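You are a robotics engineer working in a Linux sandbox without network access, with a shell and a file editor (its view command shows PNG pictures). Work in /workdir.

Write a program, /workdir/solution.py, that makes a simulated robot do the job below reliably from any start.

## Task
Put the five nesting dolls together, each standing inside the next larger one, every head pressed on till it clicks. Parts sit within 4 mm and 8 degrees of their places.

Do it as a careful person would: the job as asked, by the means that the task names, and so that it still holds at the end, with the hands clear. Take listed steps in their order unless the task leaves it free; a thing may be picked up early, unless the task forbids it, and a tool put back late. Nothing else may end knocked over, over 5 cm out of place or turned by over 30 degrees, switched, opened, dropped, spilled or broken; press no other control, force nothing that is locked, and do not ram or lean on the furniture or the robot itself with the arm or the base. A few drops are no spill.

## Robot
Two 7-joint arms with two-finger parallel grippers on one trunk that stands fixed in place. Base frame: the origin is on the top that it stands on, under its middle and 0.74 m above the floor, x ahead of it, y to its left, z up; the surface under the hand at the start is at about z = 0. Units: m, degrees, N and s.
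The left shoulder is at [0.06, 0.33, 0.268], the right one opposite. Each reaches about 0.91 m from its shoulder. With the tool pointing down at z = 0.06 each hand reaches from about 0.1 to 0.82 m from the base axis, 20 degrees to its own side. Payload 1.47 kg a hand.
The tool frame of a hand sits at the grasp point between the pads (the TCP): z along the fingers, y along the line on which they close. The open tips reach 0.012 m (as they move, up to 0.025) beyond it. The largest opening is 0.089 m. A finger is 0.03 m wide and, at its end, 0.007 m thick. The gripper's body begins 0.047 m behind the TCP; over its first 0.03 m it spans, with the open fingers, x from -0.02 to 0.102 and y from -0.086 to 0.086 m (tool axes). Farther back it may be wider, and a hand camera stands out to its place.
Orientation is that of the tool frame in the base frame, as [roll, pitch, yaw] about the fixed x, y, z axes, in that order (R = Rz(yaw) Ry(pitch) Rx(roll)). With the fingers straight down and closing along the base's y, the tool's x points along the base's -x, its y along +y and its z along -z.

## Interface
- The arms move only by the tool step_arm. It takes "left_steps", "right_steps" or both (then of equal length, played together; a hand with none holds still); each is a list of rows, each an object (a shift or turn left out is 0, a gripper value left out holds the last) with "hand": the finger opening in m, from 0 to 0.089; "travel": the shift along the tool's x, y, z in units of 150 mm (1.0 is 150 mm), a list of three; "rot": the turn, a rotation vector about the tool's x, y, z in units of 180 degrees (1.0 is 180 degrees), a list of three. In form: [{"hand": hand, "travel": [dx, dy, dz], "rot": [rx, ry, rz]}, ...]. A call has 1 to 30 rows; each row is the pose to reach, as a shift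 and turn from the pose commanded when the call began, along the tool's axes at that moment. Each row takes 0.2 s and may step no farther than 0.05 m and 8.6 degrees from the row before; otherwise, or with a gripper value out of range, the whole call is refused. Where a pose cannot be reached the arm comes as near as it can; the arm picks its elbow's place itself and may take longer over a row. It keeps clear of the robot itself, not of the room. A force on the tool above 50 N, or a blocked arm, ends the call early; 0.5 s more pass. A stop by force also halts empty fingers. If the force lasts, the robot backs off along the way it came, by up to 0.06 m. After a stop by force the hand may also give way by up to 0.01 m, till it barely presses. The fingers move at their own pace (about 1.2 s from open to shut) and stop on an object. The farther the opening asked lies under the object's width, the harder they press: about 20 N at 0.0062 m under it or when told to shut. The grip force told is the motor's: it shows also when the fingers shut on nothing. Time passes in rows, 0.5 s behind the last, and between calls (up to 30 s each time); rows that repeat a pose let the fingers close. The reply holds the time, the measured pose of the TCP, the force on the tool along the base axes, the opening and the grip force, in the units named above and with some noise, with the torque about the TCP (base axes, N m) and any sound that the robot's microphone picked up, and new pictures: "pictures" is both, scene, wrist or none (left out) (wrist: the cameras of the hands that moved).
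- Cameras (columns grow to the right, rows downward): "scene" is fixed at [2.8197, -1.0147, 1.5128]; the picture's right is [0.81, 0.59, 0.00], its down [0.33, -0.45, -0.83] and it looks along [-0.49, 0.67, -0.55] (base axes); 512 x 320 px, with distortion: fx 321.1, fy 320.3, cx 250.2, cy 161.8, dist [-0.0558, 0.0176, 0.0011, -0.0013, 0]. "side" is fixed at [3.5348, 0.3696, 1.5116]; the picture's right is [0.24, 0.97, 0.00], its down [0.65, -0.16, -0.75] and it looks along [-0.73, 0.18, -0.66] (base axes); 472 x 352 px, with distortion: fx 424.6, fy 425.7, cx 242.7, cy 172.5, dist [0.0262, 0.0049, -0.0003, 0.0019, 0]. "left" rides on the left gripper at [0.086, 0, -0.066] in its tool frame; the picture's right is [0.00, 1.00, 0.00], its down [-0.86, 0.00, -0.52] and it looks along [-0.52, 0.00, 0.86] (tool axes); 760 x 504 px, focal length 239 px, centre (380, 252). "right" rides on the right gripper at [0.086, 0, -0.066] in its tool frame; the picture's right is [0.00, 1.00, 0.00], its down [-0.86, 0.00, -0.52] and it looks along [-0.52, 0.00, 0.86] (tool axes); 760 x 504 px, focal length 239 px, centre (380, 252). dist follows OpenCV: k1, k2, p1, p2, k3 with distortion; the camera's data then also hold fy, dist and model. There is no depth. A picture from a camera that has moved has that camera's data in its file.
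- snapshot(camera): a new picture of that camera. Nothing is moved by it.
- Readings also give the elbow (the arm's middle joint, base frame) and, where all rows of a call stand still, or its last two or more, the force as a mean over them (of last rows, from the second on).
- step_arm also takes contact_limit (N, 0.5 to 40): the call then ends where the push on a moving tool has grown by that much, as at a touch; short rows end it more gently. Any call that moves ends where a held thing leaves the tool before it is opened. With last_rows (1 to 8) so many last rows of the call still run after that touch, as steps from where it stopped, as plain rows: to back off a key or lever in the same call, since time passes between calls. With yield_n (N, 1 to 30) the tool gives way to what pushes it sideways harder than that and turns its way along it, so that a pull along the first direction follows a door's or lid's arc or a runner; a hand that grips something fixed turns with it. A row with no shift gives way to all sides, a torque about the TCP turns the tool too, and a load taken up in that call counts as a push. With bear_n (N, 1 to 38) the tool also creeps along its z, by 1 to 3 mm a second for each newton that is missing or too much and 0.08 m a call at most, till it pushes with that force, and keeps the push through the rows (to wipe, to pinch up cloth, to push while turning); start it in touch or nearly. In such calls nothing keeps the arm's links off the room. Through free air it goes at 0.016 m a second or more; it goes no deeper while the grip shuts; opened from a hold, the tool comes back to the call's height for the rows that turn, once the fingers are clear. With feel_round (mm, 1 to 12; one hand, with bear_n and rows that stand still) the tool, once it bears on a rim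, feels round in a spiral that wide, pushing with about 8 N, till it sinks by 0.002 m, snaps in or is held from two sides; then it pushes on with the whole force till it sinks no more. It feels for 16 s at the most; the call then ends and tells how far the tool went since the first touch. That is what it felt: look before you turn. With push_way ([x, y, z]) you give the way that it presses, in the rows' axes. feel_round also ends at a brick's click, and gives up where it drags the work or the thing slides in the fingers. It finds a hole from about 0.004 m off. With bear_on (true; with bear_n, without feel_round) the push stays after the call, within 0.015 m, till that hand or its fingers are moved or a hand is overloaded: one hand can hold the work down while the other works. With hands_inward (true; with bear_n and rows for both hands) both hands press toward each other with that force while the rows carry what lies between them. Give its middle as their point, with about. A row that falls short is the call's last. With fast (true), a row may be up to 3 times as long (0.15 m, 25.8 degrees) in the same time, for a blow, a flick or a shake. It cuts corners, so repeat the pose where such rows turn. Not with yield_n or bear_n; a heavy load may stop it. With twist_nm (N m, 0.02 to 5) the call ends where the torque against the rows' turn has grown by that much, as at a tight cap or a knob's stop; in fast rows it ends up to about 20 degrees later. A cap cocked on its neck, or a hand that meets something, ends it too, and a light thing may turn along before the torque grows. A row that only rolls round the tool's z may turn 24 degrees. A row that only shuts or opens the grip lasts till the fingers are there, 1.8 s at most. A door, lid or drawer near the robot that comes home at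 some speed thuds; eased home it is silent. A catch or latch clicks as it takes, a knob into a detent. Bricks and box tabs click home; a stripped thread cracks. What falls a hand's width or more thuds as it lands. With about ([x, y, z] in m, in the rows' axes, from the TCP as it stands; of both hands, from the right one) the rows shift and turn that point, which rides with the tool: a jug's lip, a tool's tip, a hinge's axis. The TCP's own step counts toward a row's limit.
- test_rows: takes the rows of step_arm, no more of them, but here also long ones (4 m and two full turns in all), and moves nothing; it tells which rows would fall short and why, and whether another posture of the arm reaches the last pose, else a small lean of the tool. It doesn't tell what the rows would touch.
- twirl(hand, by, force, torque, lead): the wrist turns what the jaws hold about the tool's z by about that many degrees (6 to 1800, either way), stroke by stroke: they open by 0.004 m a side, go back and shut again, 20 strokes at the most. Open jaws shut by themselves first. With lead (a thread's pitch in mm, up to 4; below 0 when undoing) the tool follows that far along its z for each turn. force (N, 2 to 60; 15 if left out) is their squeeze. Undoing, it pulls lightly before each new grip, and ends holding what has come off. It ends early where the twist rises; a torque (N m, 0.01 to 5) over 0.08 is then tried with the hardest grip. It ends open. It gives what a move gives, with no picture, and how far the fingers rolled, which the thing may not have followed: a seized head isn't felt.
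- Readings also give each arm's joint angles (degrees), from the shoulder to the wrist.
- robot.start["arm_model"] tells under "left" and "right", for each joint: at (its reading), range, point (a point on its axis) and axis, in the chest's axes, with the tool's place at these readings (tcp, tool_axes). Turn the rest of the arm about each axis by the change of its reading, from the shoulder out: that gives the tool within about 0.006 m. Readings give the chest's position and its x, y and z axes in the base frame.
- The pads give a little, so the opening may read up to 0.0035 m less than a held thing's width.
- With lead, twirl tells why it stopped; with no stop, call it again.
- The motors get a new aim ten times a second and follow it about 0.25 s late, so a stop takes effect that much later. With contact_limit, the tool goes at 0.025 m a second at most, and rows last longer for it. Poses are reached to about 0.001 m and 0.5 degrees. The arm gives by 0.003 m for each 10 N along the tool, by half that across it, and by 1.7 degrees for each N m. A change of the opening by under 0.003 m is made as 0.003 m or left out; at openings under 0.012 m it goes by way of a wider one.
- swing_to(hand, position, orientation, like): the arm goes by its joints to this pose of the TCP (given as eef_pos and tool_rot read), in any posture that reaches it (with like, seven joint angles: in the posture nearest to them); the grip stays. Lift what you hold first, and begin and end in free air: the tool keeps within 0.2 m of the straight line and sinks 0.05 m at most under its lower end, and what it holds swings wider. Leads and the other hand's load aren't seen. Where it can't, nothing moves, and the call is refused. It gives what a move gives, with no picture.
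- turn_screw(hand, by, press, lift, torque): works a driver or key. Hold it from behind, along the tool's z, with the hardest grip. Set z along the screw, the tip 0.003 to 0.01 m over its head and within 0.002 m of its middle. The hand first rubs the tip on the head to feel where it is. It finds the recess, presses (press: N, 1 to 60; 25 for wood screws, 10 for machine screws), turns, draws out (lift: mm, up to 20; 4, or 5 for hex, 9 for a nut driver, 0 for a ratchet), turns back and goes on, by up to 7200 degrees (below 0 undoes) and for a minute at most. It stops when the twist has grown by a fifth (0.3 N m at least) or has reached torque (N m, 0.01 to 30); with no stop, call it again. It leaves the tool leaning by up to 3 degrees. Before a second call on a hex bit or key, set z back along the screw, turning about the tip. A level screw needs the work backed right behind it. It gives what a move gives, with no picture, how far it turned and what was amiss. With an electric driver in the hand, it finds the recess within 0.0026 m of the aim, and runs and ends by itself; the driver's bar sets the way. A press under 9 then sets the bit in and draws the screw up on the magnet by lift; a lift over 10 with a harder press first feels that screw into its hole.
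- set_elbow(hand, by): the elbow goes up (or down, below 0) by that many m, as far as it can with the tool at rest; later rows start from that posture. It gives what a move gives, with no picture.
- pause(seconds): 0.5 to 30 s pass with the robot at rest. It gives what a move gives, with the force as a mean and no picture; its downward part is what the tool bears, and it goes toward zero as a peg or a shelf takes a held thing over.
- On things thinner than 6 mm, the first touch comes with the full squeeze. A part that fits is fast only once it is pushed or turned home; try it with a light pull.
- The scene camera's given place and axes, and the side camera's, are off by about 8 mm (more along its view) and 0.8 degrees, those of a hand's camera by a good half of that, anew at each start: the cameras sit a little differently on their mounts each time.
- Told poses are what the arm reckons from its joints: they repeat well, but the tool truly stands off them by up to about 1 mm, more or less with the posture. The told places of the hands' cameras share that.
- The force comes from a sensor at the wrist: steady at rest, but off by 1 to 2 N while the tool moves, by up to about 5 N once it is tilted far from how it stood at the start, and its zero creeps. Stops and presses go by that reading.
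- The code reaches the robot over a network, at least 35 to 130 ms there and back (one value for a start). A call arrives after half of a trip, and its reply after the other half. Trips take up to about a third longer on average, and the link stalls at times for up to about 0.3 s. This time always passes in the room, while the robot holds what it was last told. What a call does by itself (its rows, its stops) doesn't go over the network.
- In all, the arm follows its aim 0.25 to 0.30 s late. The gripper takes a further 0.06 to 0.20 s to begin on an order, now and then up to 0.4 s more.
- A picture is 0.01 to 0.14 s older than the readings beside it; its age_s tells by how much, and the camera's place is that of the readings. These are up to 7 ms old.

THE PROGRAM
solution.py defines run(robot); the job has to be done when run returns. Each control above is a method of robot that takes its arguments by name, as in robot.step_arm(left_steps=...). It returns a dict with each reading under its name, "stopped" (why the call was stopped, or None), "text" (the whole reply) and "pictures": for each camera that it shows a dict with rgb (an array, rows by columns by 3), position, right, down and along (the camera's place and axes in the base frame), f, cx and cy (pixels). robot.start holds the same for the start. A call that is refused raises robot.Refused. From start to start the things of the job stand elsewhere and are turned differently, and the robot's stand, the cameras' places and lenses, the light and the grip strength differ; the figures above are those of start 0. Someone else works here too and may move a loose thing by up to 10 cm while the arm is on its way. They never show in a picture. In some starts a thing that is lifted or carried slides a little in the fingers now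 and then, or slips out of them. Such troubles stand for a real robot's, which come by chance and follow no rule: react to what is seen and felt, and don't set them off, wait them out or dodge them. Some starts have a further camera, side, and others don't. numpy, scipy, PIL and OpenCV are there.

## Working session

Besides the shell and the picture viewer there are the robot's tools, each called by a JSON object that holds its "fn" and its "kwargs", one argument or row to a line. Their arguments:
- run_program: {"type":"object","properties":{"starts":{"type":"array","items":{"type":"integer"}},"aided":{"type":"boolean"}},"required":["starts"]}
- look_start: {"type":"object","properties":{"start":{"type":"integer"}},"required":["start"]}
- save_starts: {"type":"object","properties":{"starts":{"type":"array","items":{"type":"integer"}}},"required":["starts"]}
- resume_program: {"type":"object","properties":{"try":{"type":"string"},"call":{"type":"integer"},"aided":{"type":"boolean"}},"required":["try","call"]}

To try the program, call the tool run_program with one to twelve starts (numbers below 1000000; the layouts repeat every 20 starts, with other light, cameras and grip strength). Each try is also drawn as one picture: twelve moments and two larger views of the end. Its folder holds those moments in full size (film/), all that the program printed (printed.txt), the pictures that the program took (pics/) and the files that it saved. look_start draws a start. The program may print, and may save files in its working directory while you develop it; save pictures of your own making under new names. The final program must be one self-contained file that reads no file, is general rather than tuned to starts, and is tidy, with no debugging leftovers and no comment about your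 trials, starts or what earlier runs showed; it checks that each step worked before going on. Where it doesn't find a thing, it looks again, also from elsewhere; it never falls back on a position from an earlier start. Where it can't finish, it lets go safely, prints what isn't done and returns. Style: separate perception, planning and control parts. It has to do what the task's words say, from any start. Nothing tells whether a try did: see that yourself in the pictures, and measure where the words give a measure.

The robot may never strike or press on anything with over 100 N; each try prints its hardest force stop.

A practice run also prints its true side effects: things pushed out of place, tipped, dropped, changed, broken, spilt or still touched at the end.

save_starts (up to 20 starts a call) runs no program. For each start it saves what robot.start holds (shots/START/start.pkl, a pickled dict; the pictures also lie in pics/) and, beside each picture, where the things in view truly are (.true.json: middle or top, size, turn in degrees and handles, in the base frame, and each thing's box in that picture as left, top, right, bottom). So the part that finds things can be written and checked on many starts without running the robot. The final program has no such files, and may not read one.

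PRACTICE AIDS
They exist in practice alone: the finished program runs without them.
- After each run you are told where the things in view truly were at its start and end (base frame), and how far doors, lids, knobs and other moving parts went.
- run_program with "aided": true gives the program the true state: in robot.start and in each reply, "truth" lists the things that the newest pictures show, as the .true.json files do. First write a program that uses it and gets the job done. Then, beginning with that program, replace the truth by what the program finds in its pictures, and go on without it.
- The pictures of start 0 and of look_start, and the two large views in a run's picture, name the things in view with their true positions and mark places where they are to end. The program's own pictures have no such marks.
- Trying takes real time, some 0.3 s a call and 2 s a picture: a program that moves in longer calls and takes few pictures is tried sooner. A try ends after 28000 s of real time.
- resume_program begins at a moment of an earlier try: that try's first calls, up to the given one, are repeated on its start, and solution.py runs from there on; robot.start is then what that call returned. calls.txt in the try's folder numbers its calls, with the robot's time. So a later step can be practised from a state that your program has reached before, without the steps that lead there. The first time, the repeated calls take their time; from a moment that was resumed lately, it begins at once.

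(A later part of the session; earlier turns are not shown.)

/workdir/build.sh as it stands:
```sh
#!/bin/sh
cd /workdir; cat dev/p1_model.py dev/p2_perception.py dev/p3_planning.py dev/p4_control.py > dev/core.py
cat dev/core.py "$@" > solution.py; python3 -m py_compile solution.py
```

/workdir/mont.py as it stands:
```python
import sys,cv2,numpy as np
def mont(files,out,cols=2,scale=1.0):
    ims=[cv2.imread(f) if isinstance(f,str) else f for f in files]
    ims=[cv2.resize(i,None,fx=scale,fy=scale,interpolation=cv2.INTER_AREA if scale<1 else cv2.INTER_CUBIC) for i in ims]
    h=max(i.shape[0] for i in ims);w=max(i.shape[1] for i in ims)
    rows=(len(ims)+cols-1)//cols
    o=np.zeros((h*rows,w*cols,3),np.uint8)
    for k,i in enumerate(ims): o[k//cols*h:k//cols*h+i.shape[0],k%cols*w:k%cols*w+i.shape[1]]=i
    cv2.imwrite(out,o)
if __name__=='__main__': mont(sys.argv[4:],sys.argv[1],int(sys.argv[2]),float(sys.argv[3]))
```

{"fn": "run_program", "kwargs": {
  "starts": [120340,131721,242962,353183,464424,575625,686846,797067,808288,919509]
}}

```text
start 120340: the program ran to its end; ended at 483 s after 326 calls; force stops 0; side effects: none; picture: runs/021_start120340/film.png
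truly, at the start (base frame, m): red doll skirt middle [0.424, -0.115, 0.036], turned -128.0 degrees; blue doll skirt middle [0.515, -0.23, 0.029], turned 115.0 degrees; green doll skirt middle [0.17, 0.17, 0.017], turned -95.0 degrees; yellow doll skirt middle [0.466, 0.003, 0.014], turned 140.0 degrees; orange baby doll middle [0.323, 0.084, 0.022], turned 115.0 degrees; yellow doll head middle [0.363, -0.079, 0.021], turned 29.0 degrees; green doll head middle [0.55, -0.129, 0.027], turned 40.0 degrees; blue doll head middle [0.27, -0.007, 0.034], turned -84.0 degrees; red doll head middle [0.109, 0.052, 0.04], turned -61.0 degrees; brown work board middle [0.357, -0.081, 0.004], turned 135.0 degrees
truly, at the end (base frame, m): red doll skirt middle [0.425, -0.114, 0.036], turned -129.0 degrees; blue doll skirt middle [0.425, -0.113, 0.033], turned 129.0 degrees; green doll skirt middle [0.427, -0.113, 0.032], turned -142.0 degrees; yellow doll skirt middle [0.427, -0.114, 0.032], turned 132.0 degrees; orange baby doll middle [0.427, -0.113, 0.038], turned 78.0 degrees; yellow doll head middle [0.427, -0.114, 0.053], turned 57.0 degrees; green doll head middle [0.427, -0.113, 0.064], turned 52.0 degrees; blue doll head middle [0.425, -0.113, 0.078], turned -99.0 degrees; red doll head middle [0.425, -0.114, 0.095], turned -65.0 degrees; brown work board middle [0.357, -0.081, 0.004], turned 135.0 degrees
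All five dolls are nested and every head has clicked on.

start 131721: the program ran to its end; ended at 520 s after 378 calls; force stops 0; side effects: none; picture: runs/021_start131721/film.png
truly, at the start (base frame, m): red doll skirt middle [0.478, -0.033, 0.034], turned -18.0 degrees; blue doll skirt middle [0.577, -0.263, 0.029], turned -99.0 degrees; green doll skirt middle [0.289, 0.123, 0.024], turned -47.0 degrees; yellow doll skirt middle [0.406, -0.156, 0.02], turned -158.0 degrees; orange baby doll middle [0.528, -0.103, 0.022], turned -112.0 degrees; yellow doll head middle [0.642, -0.195, 0.018], turned -135.0 degrees; green doll head middle [0.477, -0.202, 0.027], turned -155.0 degrees; blue doll head middle [0.293, -0.047, 0.034], turned -87.0 degrees; red doll head middle [0.133, 0.096, 0.036], turned 53.0 degrees; brown work board middle [0.392, -0.117, 0.004], turned 135.0 degrees
truly, at the end (base frame, m): red doll skirt middle [0.445, -0.064, 0.036], turned -17.0 degrees; blue doll skirt middle [0.445, -0.064, 0.033], turned -69.0 degrees; green doll skirt middle [0.444, -0.064, 0.032], turned -74.0 degrees; yellow doll skirt middle [0.444, -0.064, 0.032], turned -158.0 degrees; orange baby doll middle [0.445, -0.063, 0.038], turned -104.0 degrees; yellow doll head middle [0.444, -0.064, 0.053], turned -115.0 degrees; green doll head middle [0.444, -0.064, 0.064], turned -138.0 degrees; blue doll head middle [0.445, -0.064, 0.078], turned -101.0 degrees; red doll head middle [0.445, -0.064, 0.095], turned 12.0 degrees; brown work board middle [0.392, -0.117, 0.004], turned 135.0 degrees
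All five dolls are nested and every head has clicked on.

start 242962: the program ran to its end; ended at 420 s after 302 calls; force stops 0; side effects: none; picture: runs/021_start242962/film.png
truly, at the start (base frame, m): red doll skirt middle [0.365, -0.115, 0.036], turned 8.0 degrees; blue doll skirt middle [0.431, -0.228, 0.029], turned -135.0 degrees; green doll skirt middle [0.134, -0.014, 0.024], turned 111.0 degrees; yellow doll skirt middle [0.265, 0.003, 0.02], turned 35.0 degrees; orange baby doll middle [0.274, -0.085, 0.022], turned 129.0 degrees; yellow doll head middle [0.416, -0.063, 0.021], turned 64.0 degrees; green doll head middle [0.557, -0.219, 0.027], turned -147.0 degrees; blue doll head middle [0.228, -0.048, 0.034], turned 65.0 degrees; red doll head middle [0.277, 0.11, 0.04], turned 61.0 degrees; brown work board middle [0.322, -0.117, 0.004], turned 135.0 degrees
truly, at the end (base frame, m): red doll skirt middle [0.366, -0.115, 0.036], turned 8.0 degrees; blue doll skirt middle [0.367, -0.116, 0.033], turned -119.0 degrees; green doll skirt middle [0.367, -0.116, 0.032], turned 127.0 degrees; yellow doll skirt middle [0.367, -0.116, 0.032], turned 6.0 degrees; orange baby doll middle [0.368, -0.116, 0.038], turned 109.0 degrees; yellow doll head middle [0.367, -0.116, 0.053], turned 67.0 degrees; green doll head middle [0.367, -0.116, 0.064], turned -133.0 degrees; blue doll head middle [0.367, -0.116, 0.078], turned 37.0 degrees; red doll head middle [0.366, -0.115, 0.095], turned 31.0 degrees; brown work board middle [0.322, -0.117, 0.004], turned 135.0 degrees
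All five dolls are nested and every head has clicked on.

start 353183: the program ran to its end; ended at 460 s after 324 calls; force stops 0; side effects: none; picture: runs/021_start353183/film.png
truly, at the start (base frame, m): red doll skirt middle [0.337, -0.015, 0.036], turned -67.0 degrees; blue doll skirt middle [0.413, -0.168, 0.029], turned -114.0 degrees; green doll skirt middle [0.093, 0.14, 0.017], turned 91.0 degrees; yellow doll skirt middle [0.33, 0.114, 0.016], turned 85.0 degrees; orange baby doll middle [0.38, -0.061, 0.022], turned 130.0 degrees; yellow doll head middle [0.36, -0.129, 0.021], turned 41.0 degrees; green doll head middle [0.505, -0.062, 0.025], turned -49.0 degrees; blue doll head middle [0.242, 0.086, 0.034], turned -90.0 degrees; red doll head middle [0.138, 0.053, 0.043], turned 120.0 degrees; brown work board middle [0.322, -0.046, 0.004], turned 135.0 degrees
truly, at the end (base frame, m): red doll skirt middle [0.338, -0.015, 0.036], turned -67.0 degrees; blue doll skirt middle [0.338, -0.014, 0.033], turned -99.0 degrees; green doll skirt middle [0.338, -0.014, 0.032], turned 77.0 degrees; yellow doll skirt middle [0.338, -0.015, 0.032], turned 79.0 degrees; orange baby doll middle [0.337, -0.015, 0.038], turned -134.0 degrees; yellow doll head middle [0.338, -0.015, 0.053], turned 102.0 degrees; green doll head middle [0.338, -0.014, 0.064], turned -33.0 degrees; blue doll head middle [0.338, -0.014, 0.078], turned -105.0 degrees; red doll head middle [0.338, -0.015, 0.095], turned 105.0 degrees; brown work board middle [0.322, -0.046, 0.004], turned 135.0 degrees
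All five dolls are nested and every head has clicked on.

start 464424: the program ran to its end; ended at 492 s after 349 calls; force stops 0; side effects: none; picture: runs/021_start464424/film.png
truly, at the start (base frame, m): red doll skirt middle [0.321, 0.013, 0.036], turned 79.0 degrees; blue doll skirt middle [0.491, -0.301, 0.029], turned 135.0 degrees; green doll skirt middle [0.348, 0.216, 0.017], turned 155.0 degrees; yellow doll skirt middle [0.467, -0.146, 0.02], turned -77.0 degrees; orange baby doll middle [0.383, -0.045, 0.022], turned 169.0 degrees; yellow doll head middle [0.594, -0.28, 0.019], turned 22.0 degrees; green doll head middle [0.592, -0.151, 0.026], turned 133.0 degrees; blue doll head middle [0.279, -0.074, 0.034], turned 145.0 degrees; red doll head middle [0.119, 0.006, 0.036], turned 145.0 degrees; brown work board middle [0.392, -0.117, 0.004], turned 135.0 degrees
truly, at the end (base frame, m): red doll skirt middle [0.321, 0.012, 0.036], turned 80.0 degrees; blue doll skirt middle [0.321, 0.013, 0.033], turned -165.0 degrees; green doll skirt middle [0.321, 0.013, 0.032], turned 155.0 degrees; yellow doll skirt middle [0.321, 0.013, 0.032], turned -47.0 degrees; orange baby doll middle [0.321, 0.014, 0.038], turned -173.0 degrees; yellow doll head middle [0.321, 0.013, 0.053], turned 75.0 degrees; green doll head middle [0.321, 0.013, 0.064], turned 166.0 degrees; blue doll head middle [0.321, 0.013, 0.078], turned 166.0 degrees; red doll head middle [0.321, 0.012, 0.095], turned -166.0 degrees; brown work board middle [0.392, -0.117, 0.004], turned 135.0 degrees
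Looking again: the green head doesn't sit in the fingers as it should.
All five dolls are nested and every head has clicked on.

start 575625: the program ran to its end; ended at 499 s after 340 calls; force stops 0; side effects: none; picture: runs/021_start575625/film.png
truly, at the start (base frame, m): red doll skirt middle [0.349, -0.006, 0.036], turned -115.0 degrees; blue doll skirt middle [0.194, -0.067, 0.029], turned 45.0 degrees; green doll skirt middle [0.657, 0.176, 0.017], turned -10.0 degrees; yellow doll skirt middle [0.292, -0.052, 0.02], turned -179.0 degrees; orange baby doll middle [0.425, -0.035, 0.022], turned 126.0 degrees; yellow doll head middle [0.41, 0.1, 0.021], turned 179.0 degrees; green doll head middle [0.275, -0.232, 0.023], turned 20.0 degrees; blue doll head middle [0.468, 0.066, 0.034], turned -152.0 degrees; red doll head middle [0.525, 0.139, 0.043], turned 4.0 degrees; brown work board middle [0.378, 0.032, 0.004], turned 45.0 degrees
truly, at the end (base frame, m): red doll skirt middle [0.349, -0.007, 0.036], turned -116.0 degrees; blue doll skirt middle [0.349, -0.006, 0.033], turned 74.0 degrees; blue doll head middle [0.349, -0.006, 0.078], turned -168.0 degrees; red doll head middle [0.349, -0.007, 0.095], turned -19.0 degrees; brown work board middle [0.378, 0.032, 0.004], turned 45.0 degrees
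Looking again: the red head slipped out of the fingers.
All five dolls are nested and every head has clicked on.

start 686846: the program ran to its end; ended at 480 s after 331 calls; force stops 0; side effects: none; picture: runs/021_start686846/film.png
truly, at the start (base frame, m): red doll skirt middle [0.412, -0.1, 0.036], turned 7.0 degrees; blue doll skirt middle [0.456, -0.336, 0.029], turned 135.0 degrees; green doll skirt middle [0.259, 0.071, 0.024], turned 171.0 degrees; yellow doll skirt middle [0.601, -0.204, 0.014], turned -40.0 degrees; orange baby doll middle [0.286, -0.016, 0.022], turned -39.0 degrees; yellow doll head middle [0.552, -0.287, 0.021], turned 119.0 degrees; green doll head middle [0.329, 0.021, 0.027], turned 121.0 degrees; blue doll head middle [0.244, -0.11, 0.034], turned 145.0 degrees; red doll head middle [0.13, 0.011, 0.039], turned -127.0 degrees; brown work board middle [0.357, -0.152, 0.004], turned 135.0 degrees
truly, at the end (base frame, m): red doll skirt middle [0.412, -0.099, 0.036], turned 7.0 degrees; blue doll skirt middle [0.412, -0.099, 0.033], turned 165.0 degrees; green doll skirt middle [0.412, -0.099, 0.032], turned 140.0 degrees; yellow doll skirt middle [0.411, -0.099, 0.032], turned -45.0 degrees; orange baby doll middle [0.41, -0.099, 0.038], turned -77.0 degrees; yellow doll head middle [0.411, -0.099, 0.053], turned 149.0 degrees; green doll head middle [0.412, -0.099, 0.064], turned 105.0 degrees; blue doll head middle [0.412, -0.099, 0.078], turned 135.0 degrees; red doll head middle [0.412, -0.099, 0.095], turned -106.0 degrees; brown work board middle [0.357, -0.152, 0.004], turned 135.0 degrees
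All five dolls are nested and every head has clicked on.

start 797067: the program ran to its end; ended at 521 s after 384 calls; force stops 0; side effects: none; picture: runs/021_start797067/film.png
truly, at the start (base frame, m): red doll skirt middle [0.316, 0.049, 0.036], turned -17.0 degrees; blue doll skirt middle [0.395, -0.15, 0.029], turned 32.0 degrees; green doll skirt middle [0.202, 0.224, 0.024], turned -100.0 degrees; yellow doll skirt middle [0.261, -0.004, 0.02], turned -156.0 degrees; orange baby doll middle [0.302, 0.174, 0.009], turned 138.0 degrees; yellow doll head middle [0.439, -0.033, 0.021], turned -133.0 degrees; green doll head middle [0.339, -0.096, 0.027], turned 10.0 degrees; blue doll head middle [0.198, 0.076, 0.034], turned 67.0 degrees; red doll head middle [0.06, 0.191, 0.036], turned -126.0 degrees; brown work board middle [0.286, -0.011, 0.004], turned 135.0 degrees
truly, at the end (base frame, m): red doll skirt middle [0.316, 0.049, 0.036], turned -16.0 degrees; blue doll skirt middle [0.316, 0.05, 0.033], turned 63.0 degrees; green doll skirt middle [0.315, 0.05, 0.032], turned -116.0 degrees; yellow doll skirt middle [0.315, 0.05, 0.032], turned -157.0 degrees; orange baby doll middle [0.315, 0.05, 0.038], turned -89.0 degrees; yellow doll head middle [0.315, 0.05, 0.053], turned -119.0 degrees; green doll head middle [0.315, 0.05, 0.064], turned 24.0 degrees; blue doll head middle [0.316, 0.05, 0.078], turned 52.0 degrees; red doll head middle [0.316, 0.049, 0.095], turned 160.0 degrees; brown work board middle [0.286, -0.011, 0.004], turned 135.0 degrees
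All five dolls are nested and every head has clicked on.

start 808288: the program ran to its end; ended at 504 s after 341 calls; force stops 0; side effects: none; picture: runs/021_start808288/film.png
truly, at the start (base frame, m): red doll skirt middle [0.43, -0.113, 0.036], turned 50.0 degrees; blue doll skirt middle [0.58, -0.193, 0.029], turned -81.0 degrees; green doll skirt middle [0.186, 0.111, 0.017], turned 107.0 degrees; yellow doll skirt middle [0.491, -0.198, 0.02], turned 112.0 degrees; orange baby doll middle [0.314, -0.003, 0.022], turned -89.0 degrees; yellow doll head middle [0.573, -0.301, 0.019], turned 6.0 degrees; green doll head middle [0.534, -0.244, 0.027], turned -133.0 degrees; blue doll head middle [0.386, 0.059, 0.033], turned -47.0 degrees; red doll head middle [0.329, 0.118, 0.041], turned 48.0 degrees; brown work board middle [0.392, -0.117, 0.004], turned 135.0 degrees
truly, at the end (base frame, m): red doll skirt middle [0.43, -0.113, 0.036], turned 49.0 degrees; blue doll skirt middle [0.431, -0.113, 0.033], turned -67.0 degrees; green doll skirt middle [0.432, -0.113, 0.032], turned 62.0 degrees; yellow doll skirt middle [0.432, -0.113, 0.032], turned 126.0 degrees; orange baby doll middle [0.431, -0.113, 0.038], turned -103.0 degrees; yellow doll head middle [0.432, -0.113, 0.053], turned 35.0 degrees; green doll head middle [0.432, -0.113, 0.064], turned -118.0 degrees; blue doll head middle [0.431, -0.113, 0.078], turned -64.0 degrees; red doll head middle [0.43, -0.113, 0.095], turned 18.0 degrees; brown work board middle [0.392, -0.117, 0.004], turned 135.0 degrees
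Looking again: the orange doll slipped out of the fingers.
All five dolls are nested and every head has clicked on.

start 919509: the program ran to its end; ended at 2942 s after 2045 calls; force stops 0; side effects: none; picture: runs/021_start919509/film.png
truly, at the start (base frame, m): red doll skirt middle [0.499, 0.035, 0.036], turned 158.0 degrees; blue doll skirt middle [0.194, -0.067, 0.029], turned 45.0 degrees; green doll skirt middle [0.677, 0.193, 0.017], turned -32.0 degrees; yellow doll skirt middle [0.379, -0.048, 0.02], turned 3.0 degrees; orange baby doll middle [0.343, -0.081, 0.022], turned 97.0 degrees; yellow doll head middle [0.407, -0.13, 0.011], turned 30.0 degrees; green doll head middle [0.203, -0.168, 0.024], turned 145.0 degrees; blue doll head middle [0.431, 0.086, 0.034], turned 62.0 degrees; red doll head middle [0.549, 0.13, 0.043], turned 145.0 degrees; brown work board middle [0.378, 0.032, 0.004], turned 45.0 degrees
truly, at the end (base frame, m): red doll skirt middle [0.499, 0.035, 0.036], turned 158.0 degrees; blue doll skirt middle [0.194, -0.067, 0.029], turned 45.0 degrees; green doll skirt middle [0.677, 0.193, 0.017], turned -32.0 degrees; yellow doll skirt middle [0.531, 0.2, 0.02], turned 34.0 degrees; yellow doll head middle [0.531, 0.2, 0.041], turned 90.0 degrees; green doll head middle [0.201, -0.169, 0.024], turned 145.0 degrees; blue doll head middle [0.431, 0.086, 0.034], turned 61.0 degrees; red doll head middle [0.549, 0.13, 0.043], turned 145.0 degrees; brown work board middle [0.378, 0.032, 0.004], turned 45.0 degrees
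Looking again: the yellow doll doesn't sit in the fingers as it should.
Looking again: the yellow doll doesn't sit in the fingers as it should.
Looking again: the yellow doll doesn't sit in the fingers as it should.
Looking again: the yellow doll doesn't sit in the fingers as it should.
Looking again: the yellow doll doesn't sit in the fingers as it should.
Looking again: the yellow doll doesn't sit in the fingers as it should.
Looking again: the yellow doll doesn't sit in the fingers as it should.
Looking again: the yellow doll doesn't sit in the fingers as it should.
Looking again: the yellow doll doesn't sit in the fingers as it should.
Looking again: the yellow doll doesn't sit in the fingers as it should.
Looking again: the yellow doll doesn't sit in the fingers as it should.
Looking again: the yellow doll doesn't sit in the fingers as it should.
Looking again: the yellow doll doesn't sit in the fingers as it should.
Looking again: the yellow doll doesn't sit in the fingers as it should.
Looking again: the yellow doll doesn't sit in the fingers as it should.
Looking again: the yellow doll doesn't sit in the fingers as it should.
Looking again: the yellow doll doesn't sit in the fingers as it should.
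Looking again: the yellow doll doesn't sit in the fingers as it should.
Looking again: the yellow doll doesn't sit in the fingers as it should.
Looking again: the yellow doll doesn't sit in the fingers as it should.
Looking again: the yellow doll doesn't sit in the fingers as it should.
Looking again: the yellow doll doesn't sit in the fingers as it should.
Looking again: the yellow doll doesn't sit in the fingers as it should.
Looking again: the yellow doll doesn't sit in the fingers as it should.
Looking again: the yellow doll doesn't sit in the fingers as it should.
Looking again: the yellow doll doesn't sit in the fingers as it should.
Looking again: the yellow doll doesn't sit in the fingers as it should.
Looking again: the yellow doll doesn't sit in the fingers as it should.
Looking again: the yellow doll doesn't sit in the fingers as it should.
Looking again: the yellow doll doesn't sit in the fingers as it should.
Looking again: the yellow doll doesn't sit in the fingers as it should.
Not done: the green doll isn't filled and closed, the blue doll isn't filled and closed, the red doll isn't filled and closed.
```

```bash
cd /workdir; ls runs/021_start919509; ls runs/021_start919509/pics | head -80; sed -n 60,200p runs/021_start919509/calls.txt | cut -c1-170; cat /tmp/d.py; cat /tmp/c.py; cat dev/p9_debug.py
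```

```text
calls.txt
film
film.png
pics
printed.txt
solution.py
000_left.json
000_left.png
000_right.json
000_right.png
000_scene.json
000_scene.png
000_side.json
000_side.png
008_left.json
008_left.png
011_left.json
011_left.png
015_left.json
015_left.png
019_left.json
019_left.png
024_left.json
024_left.png
027_left.json
027_left.png
031_left.json
031_left.png
034_left.json
034_left.png
038_left.json
038_left.png
044_left.json
044_left.png
047_left.json
047_left.png
053_left.json
053_left.png
057_left.json
057_left.png
064_left.json
064_left.png
072_left.json
072_left.png
074_left.json
074_left.png
084_left.json
084_left.png
087_left.json
087_left.png
093_left.json
093_left.png
097_left.json
097_left.png
1001_left.json
1001_left.png
1013_left.json
1013_left.png
1016_left.json
1016_left.png
1019_left.json
1019_left.png
1022_left.json
1022_left.png
1025_left.json
1025_left.png
1030_left.json
1030_left.png
1033_left.json
1033_left.png
1039_left.json
1039_left.png
1046_left.json
1046_left.png
1050_left.json
1050_left.png
1054_left.json
1054_left.png
1058_left.json
1058_left.png
105_left.json
105_left.png
1062_left.json
1062_left.png
1066_left.json
1066_left.png
60 106.9 s step_arm
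61 108.9 s step_arm
62 110.9 s step_arm
63 112.5 s step_arm
64 113.5 s step_arm
65 113.7 s test_rows
66 115.9 s step_arm
67 116.7 s step_arm
68 117.0 s test_rows
69 119.2 s step_arm
70 120.0 s step_arm
71 122.2 s test_rows
72 122.4 s test_rows
73 122.6 s test_rows
74 125.5 s step_arm
75 126.2 s step_arm
76 126.5 s test_rows
77 128.7 s step_arm
78 129.5 s step_arm
79 130.8 s test_rows
80 131.0 s test_rows
81 132.0 s step_arm
82 133.6 s step_arm
83 133.7 s test_rows
84 135.9 s step_arm
85 136.7 s step_arm
86 139.3 s step_arm
87 141.1 s step_arm
88 141.2 s test_rows
89 141.4 s test_rows
90 145.6 s step_arm
91 146.4 s step_arm
92 148.0 s step_arm
93 149.7 s step_arm
94 151.3 s step_arm
95 152.5 s step_arm
96 152.8 s test_rows
97 155.8 s step_arm
98 156.6 s step_arm
99 156.8 s test_rows
100 159.0 s step_arm
101 159.8 s step_arm
102 161.9 s test_rows
103 162.0 s test_rows
104 162.3 s test_rows
105 165.1 s step_arm
106 165.9 s step_arm
107 166.2 s test_rows
108 168.4 s step_arm
109 169.2 s step_arm
110 170.1 s test_rows
111 170.4 s test_rows
112 171.4 s step_arm
113 171.5 s test_rows
114 175.6 s step_arm
115 176.3 s step_arm
116 179.1 s step_arm
117 180.9 s step_arm
118 181.2 s test_rows
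119 181.4 s test_rows
120 183.2 s step_arm
121 184.0 s step_arm
122 185.7 s step_arm
123 187.5 s step_arm
124 189.1 s step_arm
125 190.3 s step_arm
126 190.5 s test_rows
127 193.7 s step_arm
128 194.5 s step_arm
129 194.7 s test_rows
130 196.9 s step_arm
131 197.7 s step_arm
132 199.7 s test_rows
133 199.9 s test_rows
134 200.1 s test_rows
135 202.5 s step_arm
136 203.3 s step_arm
137 203.5 s test_rows
138 205.7 s step_arm
139 206.5 s step_arm
140 207.3 s test_rows
141 207.5 s test_rows
142 208.5 s step_arm
143 208.6 s test_rows
144 212.6 s step_arm
145 213.5 s step_arm
146 216.2 s step_arm
147 218.0 s step_arm
148 218.2 s test_rows
149 218.3 s test_rows
150 220.1 s step_arm
151 220.9 s step_arm
152 222.5 s step_arm
153 224.4 s step_arm
154 226.0 s step_arm
155 227.2 s step_arm
156 227.4 s test_rows
157 230.8 s step_arm
158 231.6 s step_arm
159 231.8 s test_rows
160 234.0 s step_arm
161 234.8 s step_arm
162 237.0 s test_rows
163 237.2 s test_rows
164 237.4 s test_rows
165 239.8 s step_arm
166 240.6 s step_arm
167 240.8 s test_rows
168 243.0 s step_arm
169 243.8 s step_arm
170 244.7 s test_rows
171 244.8 s test_rows
172 245.8 s step_arm
173 246.0 s test_rows
174 250.0 s step_arm
175 250.8 s step_arm
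176 253.4 s step_arm
177 255.2 s step_arm
178 255.3 s test_rows
179 255.5 s test_rows
180 257.3 s step_arm
181 258.1 s step_arm
182 259.6 s step_arm
183 261.2 s step_arm
184 262.9 s step_arm
185 264.1 s step_arm
186 264.3 s test_rows
187 267.7 s step_arm
188 268.5 s step_arm
189 268.7 s test_rows
190 270.9 s step_arm
191 271.7 s step_arm
192 273.8 s test_rows
193 274.0 s test_rows
194 274.2 s test_rows
195 276.6 s step_arm
196 277.4 s step_arm
197 277.6 s test_rows
198 279.8 s step_arm
199 280.6 s step_arm
200 281.5 s test_rows
import sys,glob,cv2
sys.path.insert(0,'/workdir'); sys.path.insert(0,'/workdir/dev')
from mont import mont
ims=[]
for spec in sys.argv[2:]:
    run,a,b=spec.split(':')
    for f in sorted(glob.glob(f'/workdir/runs/{run}/pics/*.png')):
        n=int(f.split('/')[-1][:3])
        if int(a)<=n<=int(b):
            im=cv2.resize(cv2.imread(f)[:400,80:680],(300,200),interpolation=cv2.INTER_AREA)
            cv2.putText(im,f'{run[9:]} {n}',(2,14),0,.5,(0,255,255),1); ims.append(im)
mont(ims,sys.argv[1],6)
import sys,glob,json,cv2,numpy as np
sys.path.insert(0,'/workdir'); sys.path.insert(0,'/workdir/dev')
from mont import mont
ims=[]
for run in sys.argv[1:]:
    fs=sorted(f for f in glob.glob(f'/workdir/runs/{run}/pics/*.png') if '/000_' not in f)[9:57]
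    for f in fs:
        im=cv2.resize(cv2.imread(f)[50:330,240:520],(118,118),interpolation=cv2.INTER_AREA)
        cv2.putText(im,f.split('/')[-1][:3],(2,12),0,.4,(0,255,255),1); ims.append(im)
mont(ims,'/workdir/v/a.png',16)


# ---- development logging (not part of the final program)
import pickle, time, traceback, builtins
np.set_printoptions(precision=1, suppress=True, linewidth=200)
_L = open('log.txt', 'w'); _R = []; _T = {}; _run = run; _n = [0]
def dbg(*a): builtins.print(*a, file=_L, flush=True)
def print(*a): builtins.print(*a); dbg('!!', *a)
def tname(s):
    return 'orange baby doll' if s.size == 0 else f'{COLOURS[s.size]} doll {"head" if s.kind == "doll" else s.kind}'
def fmt(p):
    if isinstance(p, Shape): return p.name
    if isinstance(p, Pose): return f'<{p.at*1e3} h{heading_of(p):.0f} l{np.linalg.norm(lean_of(p)):.0f}>'
    if isinstance(p, Grip): return f'grip(p{angle_between(p.load.axis,-UP):.0f} foot{p.load.foot*1e3})'
    if isinstance(p, Arm): return p.side
    if isinstance(p, list): return '[' + ','.join(fmt(x) for x in p if isinstance(x, Shape)) + f']#{len(p)}'
    if isinstance(p, View): return 'view'
    if not isinstance(p, Piece): return str(p)
    t = _T.get(tname(p.shape)); m = p.point_at(0.71) if p.shape.kind == 'doll' and p.shape.size else p.middle
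    return f'{p.shape.name}{p.middle*1e3} t{p.tilt:.1f}' + (f' (err{(m-t["centre"])*1e3} T{t["tilt"]})' if t else '')
def _trace(cls, name, after=None):
    f = getattr(cls, name)
    def g(self, *a, **k):
        if after is None: dbg(f'#{_n[0]}', name, *map(fmt, a))
        r = f(self, *a, **k)
        if after: dbg(f'#{_n[0]}   ', name, '->', after(self, r))
        return r
    setattr(cls, name, g)
for _m in 'use survey inspect pick release put_down relocate stand_in press_on recover'.split(): _trace(Job, _m)
_trace(World, 'find_one', lambda s, r: fmt(r)); _trace(Job, 'check_skirt', lambda s, r: fmt(r))
_trace(World, 'find_all', lambda s, r: 'missing ' + fmt(r) + ' board ' + fmt(s.board) + ''.join('\n        ' + fmt(p) for p in s.pieces.values()))
_trace(Job, 'check_load', lambda s, r: fmt(s.arm.grip) + ' ' + fmt(s.arm.load))
_d = World.displaced
def _disp(s, v):
    r = _d(s, v)
    if r: dbg('    displaced', fmt(r))
    return r
World.displaced = _disp
class _Rob:
    def __init__(s, robot): s.r = robot; s.start = robot.start; s.Refused = robot.Refused
    def __getattr__(s, name):
        def f(**k):
            r = getattr(s.r, name)(**k); _n[0] += 1
            for t in r.get('truth') or []: _T[t['name']] = t
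            if name == 'test_rows':
                if 'short' in r['text']: dbg('      test:', r['text'][:200])
                return r
            h = k.get('hand') or ('left' if 'left_steps' in k else 'right')
            heard = [l for l in r['text'].splitlines() if l.startswith('heard')]
            if r['stopped'] or heard or k.get('contact_limit', 0) > 5:
                dbg(f'#{_n[0]}      t{r["time_s"]}', r[h+'_eef_pos'], 'F', r[h+'_contact_force'], 'w', r[h+'_width'], r[h+'_grip_force'], (r['stopped'] or '')[:90], heard, [int(q) for q in r[h+'_joint angles']])
            if r['pictures']:
                j = _J[0]; a = next(a for a in j.arms if a.side == h)
                pk = lambda p: ((p.shape.size, p.shape.kind), p.middle, p.axis)
                _R.append(dict(n=_n[0], h=h, r={k: v for k, v in r.items() if k != 'pictures'}, mount=(a.mount.pose.at, a.mount.pose.axes),
                    pic={k: v for k, v in r['pictures'][h].items() if k != 'rgb'}, closed=j.world and j.world.closed, board=j.world and (j.world.board.at, j.world.board.axes),
                    pieces=j.world and [pk(p) for p in j.world.pieces.values()], grip=a.grip and (pk(a.grip.load), a.grip.width)))
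            return r
        return f
_J = []; _i = Job.__init__
def _init(s, robot): _J.append(s); _i(s, robot)
Job.__init__ = _init
def run(robot):
    t0 = time.time()
    try: _run(_Rob(robot))
    except Exception: dbg(traceback.format_exc()); raise
    finally:
        pickle.dump(_R, open('log.pkl', 'wb')); dbg('real %.0f cpu %.0f pictures %d' % (time.time()-t0, time.process_time(), len(_R)))
MAX_SETBACKS, MAX_STEPS = 7, 30
```

View /workdir/runs/021_start919509/film.png

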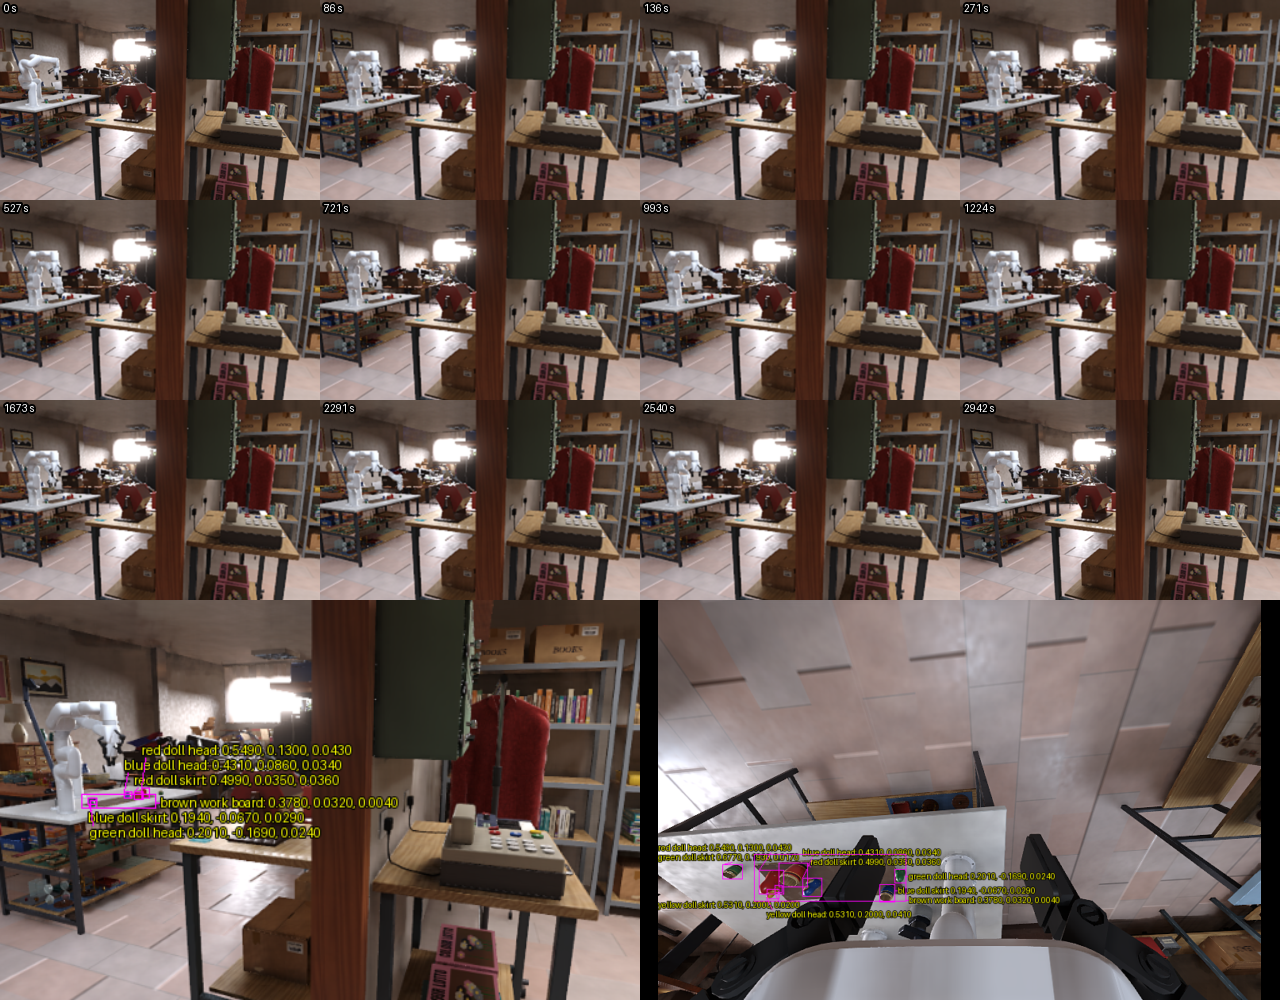

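```bash
cd /workdir && ls runs/021_start919509/pics/*.png | sed 's/.*\///; s/_.*//' | sort -n | tr '\n' ' ' | cut -c1-600; cat > /tmp/e.py <<'E'
import sys,glob,cv2
sys.path.insert(0,'/workdir'); sys.path.insert(0,'/workdir/dev')
from mont import mont
ims=[]
for spec in sys.argv[2:]:
    run,a,b=spec.split(':')
    fs=sorted(glob.glob(f'/workdir/runs/{run}/pics/*.png'),key=lambda f:int(f.split('/')[-1].split('_')[0]))
    for f in fs:
        n=int(f.split('/')[-1].split('_')[0])
        if int(a)<=n<=int(b):
            im=cv2.imread(f)[60:360,230:530].copy()
            cv2.putText(im,f'{n}',(2,14),0,.5,(0,255,255),1); ims.append(im)
mont(ims,sys.argv[1],5)
E
./py /tmp/e.py v/b.png 021_start919509:1001:1095
```

```text
000 000 000 000 008 011 015 019 024 027 031 034 038 044 047 053 057 064 072 074 084 087 093 097 105 112 120 123 129 132 139 145 153 157 162 165 172 179 187 190 195 199 205 212 219 223 228 231 238 244 252 255 260 263 270 276 284 287 292 295 302 308 315 319 324 327 333 340 347 350 356 359 365 371 379 382 387 390 397 403 410 413 419 422 427 433 435 443 446 451 454 459 467 471 483 487 490 493 496 501 504 511 517 521 533 537 540 543 546 551 554 560 567 571 583 586 590 593 596 601 604 610 616 621 633 636 639 642 645 651 654 660 666 670 682 686 689 692 695 700 703 709 715 720 724 728 732 736 749 752 
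```

View /workdir/v/b.png

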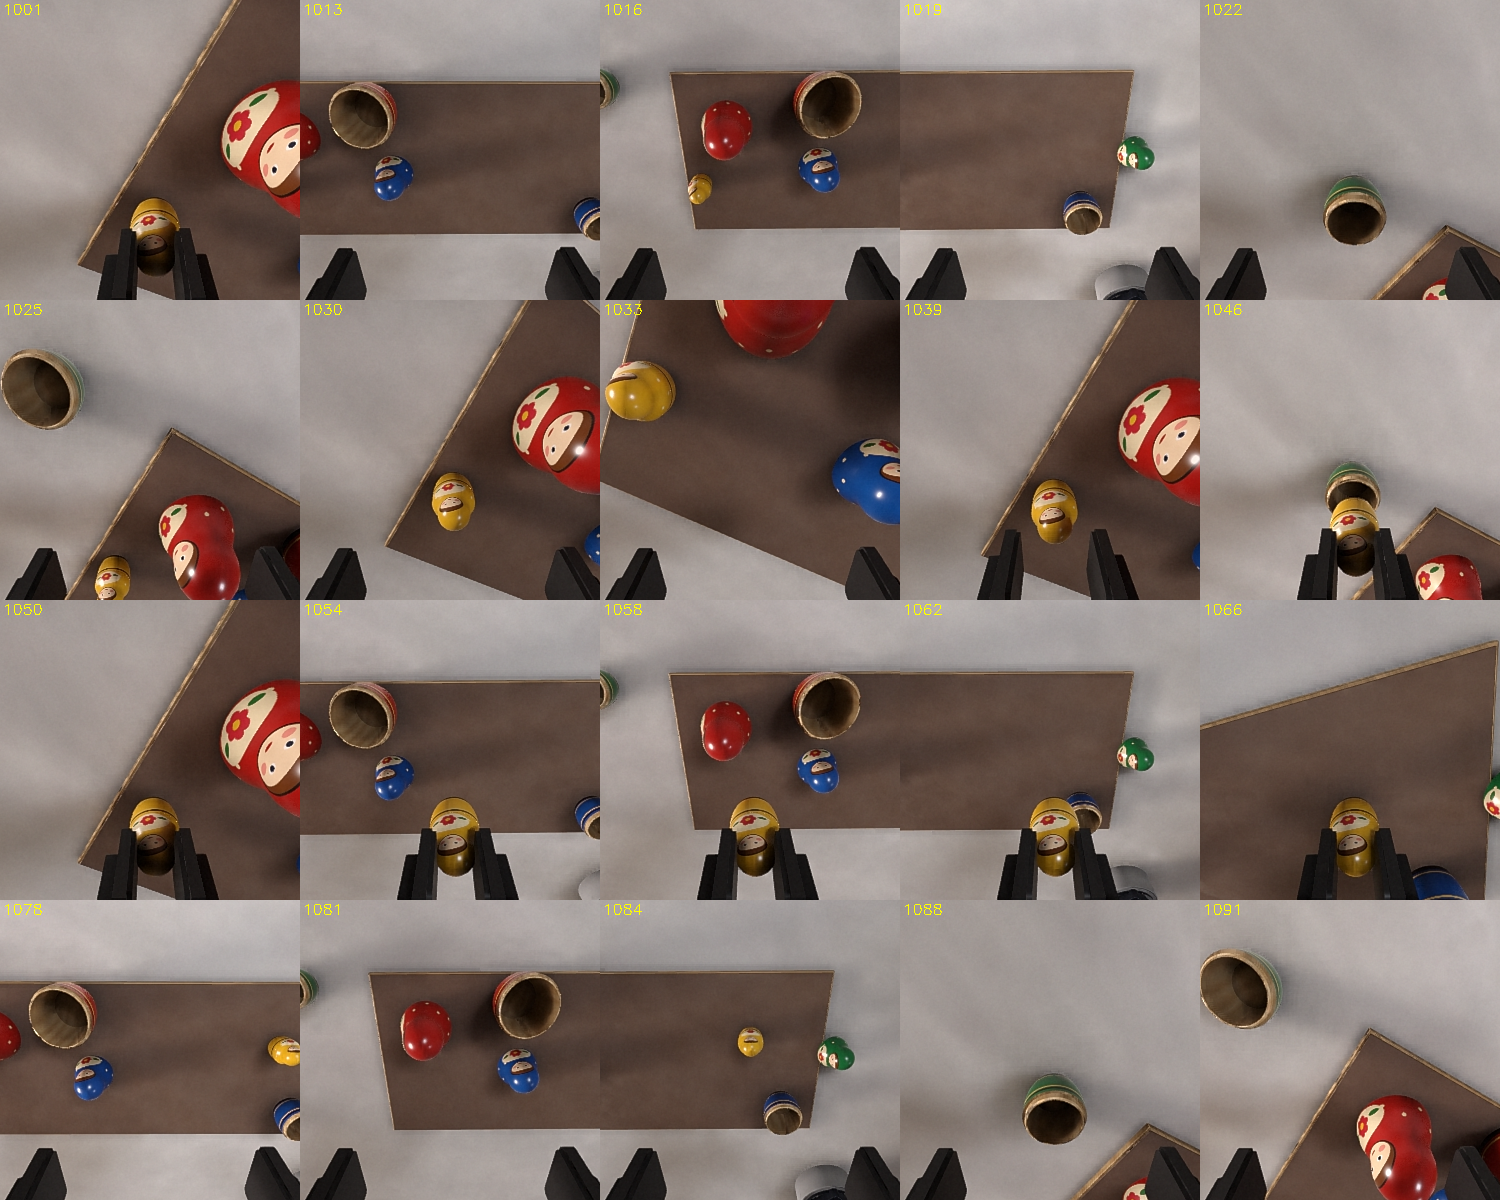

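```bash
cd /workdir && cat dev/t13.py dev/rp.py; cat dev/ed.py; ls dev; nproc; for d in runs/*; do [ -f $d/log.pkl ] && echo -n "$(basename $d) "; done
```

```text
"""Regression: every survey and every close inspection of the logged runs, against the truth."""
from rp import *
import re, multiprocessing as mp
def tname(s): return 'orange baby doll' if s.size==0 else f'{COLOURS[s.size]} doll {"head" if s.kind=="doll" else s.kind}'
def bad(p,T,lim,deg):
    t=T.get(tname(p.shape))
    if not t: return None
    m=p.point_at(.71) if p.shape.kind=='doll' and p.shape.size else p.middle
    if np.linalg.norm(m-t['centre'])>lim or abs(p.tilt-t['tilt'])>deg: return f'{f(p)} err{(m-t["centre"])*1e3} T{t["tilt"]}'
def one(name):
    cv2.setNumThreads(1)
    R=Run(name); out=[]; a=None; n=0
    for l in open(R.dir+'/log.txt'):
        m=re.match(r'#(\d+)\s+(\w+)',l)
        if not m: continue
        if m[2]=='survey' and '#' not in l[2:]: a=int(m[1])
        elif m[2]=='find_all' and a is not None and n<9:
            ii=[i for i,k in enumerate(R.ns) if a<k<=int(m[1])]; a=None
            if not ii or R.grip(ii[0]): continue
            n+=1; w=R.world(ii[0]); T={}
            for i in ii: T.update(R.truth(i))
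            miss=w.find_all([R.view(i) for i in ii])
            b=[x for x in (bad(p,T,0.005,12) for p in w.pieces.values()) if x]
            if b or miss: out.append(f'  {name} #{m[1]} {[s.name for s in miss]} {b}')
    return n,out
if __name__=='__main__':
    names=[os.path.basename(d) for p in sys.argv[1:] for d in sorted(glob.glob(f'/workdir/runs/{p}*'))]
    with mp.Pool(2) as P: res=P.map(one,names,1)
    print(sum(n for n,_ in res),'surveys')
    for _,o in res:
        for l in o: print(re.sub(' +',' ',l)[:260])
"""Offline replay helpers."""
import sys, pickle, glob, os, cv2, numpy as np
sys.path.insert(0,'/workdir/dev'); sys.path.insert(0,'/workdir')
from core import *
from mont import mont
np.set_printoptions(precision=1, suppress=True, linewidth=200)
class M:
    def __init__(s,p): s.pose=Pose(*p)
def up(t): return Piece(SHAPES[t[0]],t[1],t[2])
class Run:
    def __init__(s,name):
        s.dir='/workdir/runs/'+name
        s.log=pickle.load(open(s.dir+'/log.pkl','rb'))
        s.files=sorted([f for f in glob.glob(s.dir+'/pics/*.png') if not os.path.basename(f).startswith('000')],key=lambda f:int(os.path.basename(f).split('_')[0]))
        s.ns=[e['n'] for e in s.log]
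    def idx(s,n): return max(i for i,m in enumerate(s.ns) if m<=n)
    def rgb(s,i): return cv2.imread(s.files[i])[...,::-1].copy()
    def view(s,i):
        e=s.log[i];h=e['h'];r=e['r']
        tool=Pose(np.array(r[h+'_eef_pos']),Rotation.from_euler('xyz',r[h+'_tool_rot'],degrees=True).as_matrix())
        last=[x for x in s.log if x['h']==h][-1]
        v=View(dict(e['pic'],rgb=s.rgb(i)),M(last['mount']),tool,r[h+'_width']); v.rgb=s.rgb(i); return v
    def world(s,i):
        e=s.log[i]; w=World(Pose(*e['board'])); w.closed=e['closed']; w.filled=w.closed+1; w.record(*map(up,e["pieces"])); return w
    def grip(s,i):
        g=s.log[i]['grip']; return g and Grip(up(g[0]),BELLY if g[1]>1.8*RADII[g[0][0][0]] else DOME,g[1])
    def truth(s,i): return {t['name']:t for t in s.log[i]['r'].get('truth') or []}
def draw(v,pieces,around=None,half=60,z=5):
    im=v.rgb[...,::-1].copy()
    if around is None: x0=y0=0
    else:
        c=v.project(around).astype(int); x0=int(np.clip(c[0]-half,0,760-2*half)); y0=int(np.clip(c[1]-half,0,504-2*half)); im=im[y0:y0+2*half,x0:x0+2*half]
    im=cv2.resize(im,None,fx=z,fy=z,interpolation=cv2.INTER_CUBIC)
    for p in pieces:
        pts,_,_=model_edges(p,v.camera.at)
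        pts=pts[~hidden(pts,v.camera.at,[p])]
        for q in v.project(pts): cv2.circle(im,tuple(((q-(x0,y0)+0.5)*z).astype(int).tolist()),1,(255,0,255),-1)
    return im
def f(p): return p and f'{p.shape.name}{p.middle*1e3} t{p.tilt:.1f}'
def drawe(v,p,half=50,z=5,others=(),reach=2):
    im=draw(v,[p],p.middle,half,z); c=v.project(p.middle).astype(int); x0=int(np.clip(c[0]-half,0,760-2*half)); y0=int(np.clip(c[1]-half,0,504-2*half))
    pts,ac,off=measure_edges(p,v,others,reach)
    q=v.project(pts); q=q+unit(v.project(pts+1e-7*ac)-q)*off[:,None]
    for u in q: cv2.circle(im,tuple(((u-(x0,y0)+0.5)*z).astype(int).tolist()),2,(255,255,0),-1)
    cv2.putText(im,'%.0f'%edge_weights(off,2).sum(),(5,20),0,.7,(255,255,255),2)
    return im
def ed(path,*pairs):
    path='/workdir/dev/'+path; s=open(path).read()
    for a,b in zip(pairs[::2],pairs[1::2]):
        assert s.count(a)==1,(s.count(a),a)
        s=s.replace(a,b)
    open(path,'w').write(s)
def between(path,a,b,new):
    path='/workdir/dev/'+path; s=open(path).read()
    assert s.count(a)==1,(s.count(a),a)
    i=s.index(a); j=s.index(b,i+1) if b else len(s)
    open(path,'w').write(s[:i]+new+s[j:])
cal.pkl
col.py
core.py
ds.py
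ed.py
final_v1.py
lib0.py
lv.py
p10_inject.py
p11_inject.py
p1_model.py
p2_perception.py
p3_planning.py
p4_control.py
p9_debug.py
rect.py
rp.py
shapefit.py
t1.py
t10.py
t11.py
t12.py
t13.py
t14.py
t2.py
t3.py
t4.py
t5.py
t6.py
t7.py
t8.py
t9.py
x_park.py
2
002_start0 003_start0 004_start2 005_start22 006_start0 006_start14 006_start15 006_start19 006_start7 006_start9 007_start10 008_start13 009_start13 010_start0 010_start7 010_start9 011_start0 011_start13 011_start19 011_start3 011_start7 011_start9 012_start41 012_start42 012_start44 012_start45 012_start46 012_start48 012_start50 012_start51 012_start52 012_start54 012_start55 012_start56 013_start57 013_start58 013_start60 013_start61 013_start62 013_start63 013_start64 013_start65 015_start57 015_start61 015_start63 015_start66 015_start67 015_start69 016_start61 016_start63 016_start69 016_start70 016_start71 016_start72 016_start74 016_start75 016_start76 016_start78 017_start73 017_start77 017_start79 017_start80 017_start84 017_start85 020_start6606 020_start87717 
```

```bash
cd /workdir && cp solution.py dev/final_v2.py && ./py /tmp/e.py v/b.png 021_start464424:150:215; ./build.sh dev/p9_debug.py && sed -i 's/^MAX_SETBACKS, MAX_STEPS = 7, 30/MAX_SETBACKS, MAX_STEPS = 2, 30/' solution.py && tail -1 solution.py
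```

```text
MAX_SETBACKS, MAX_STEPS = 2, 30
```

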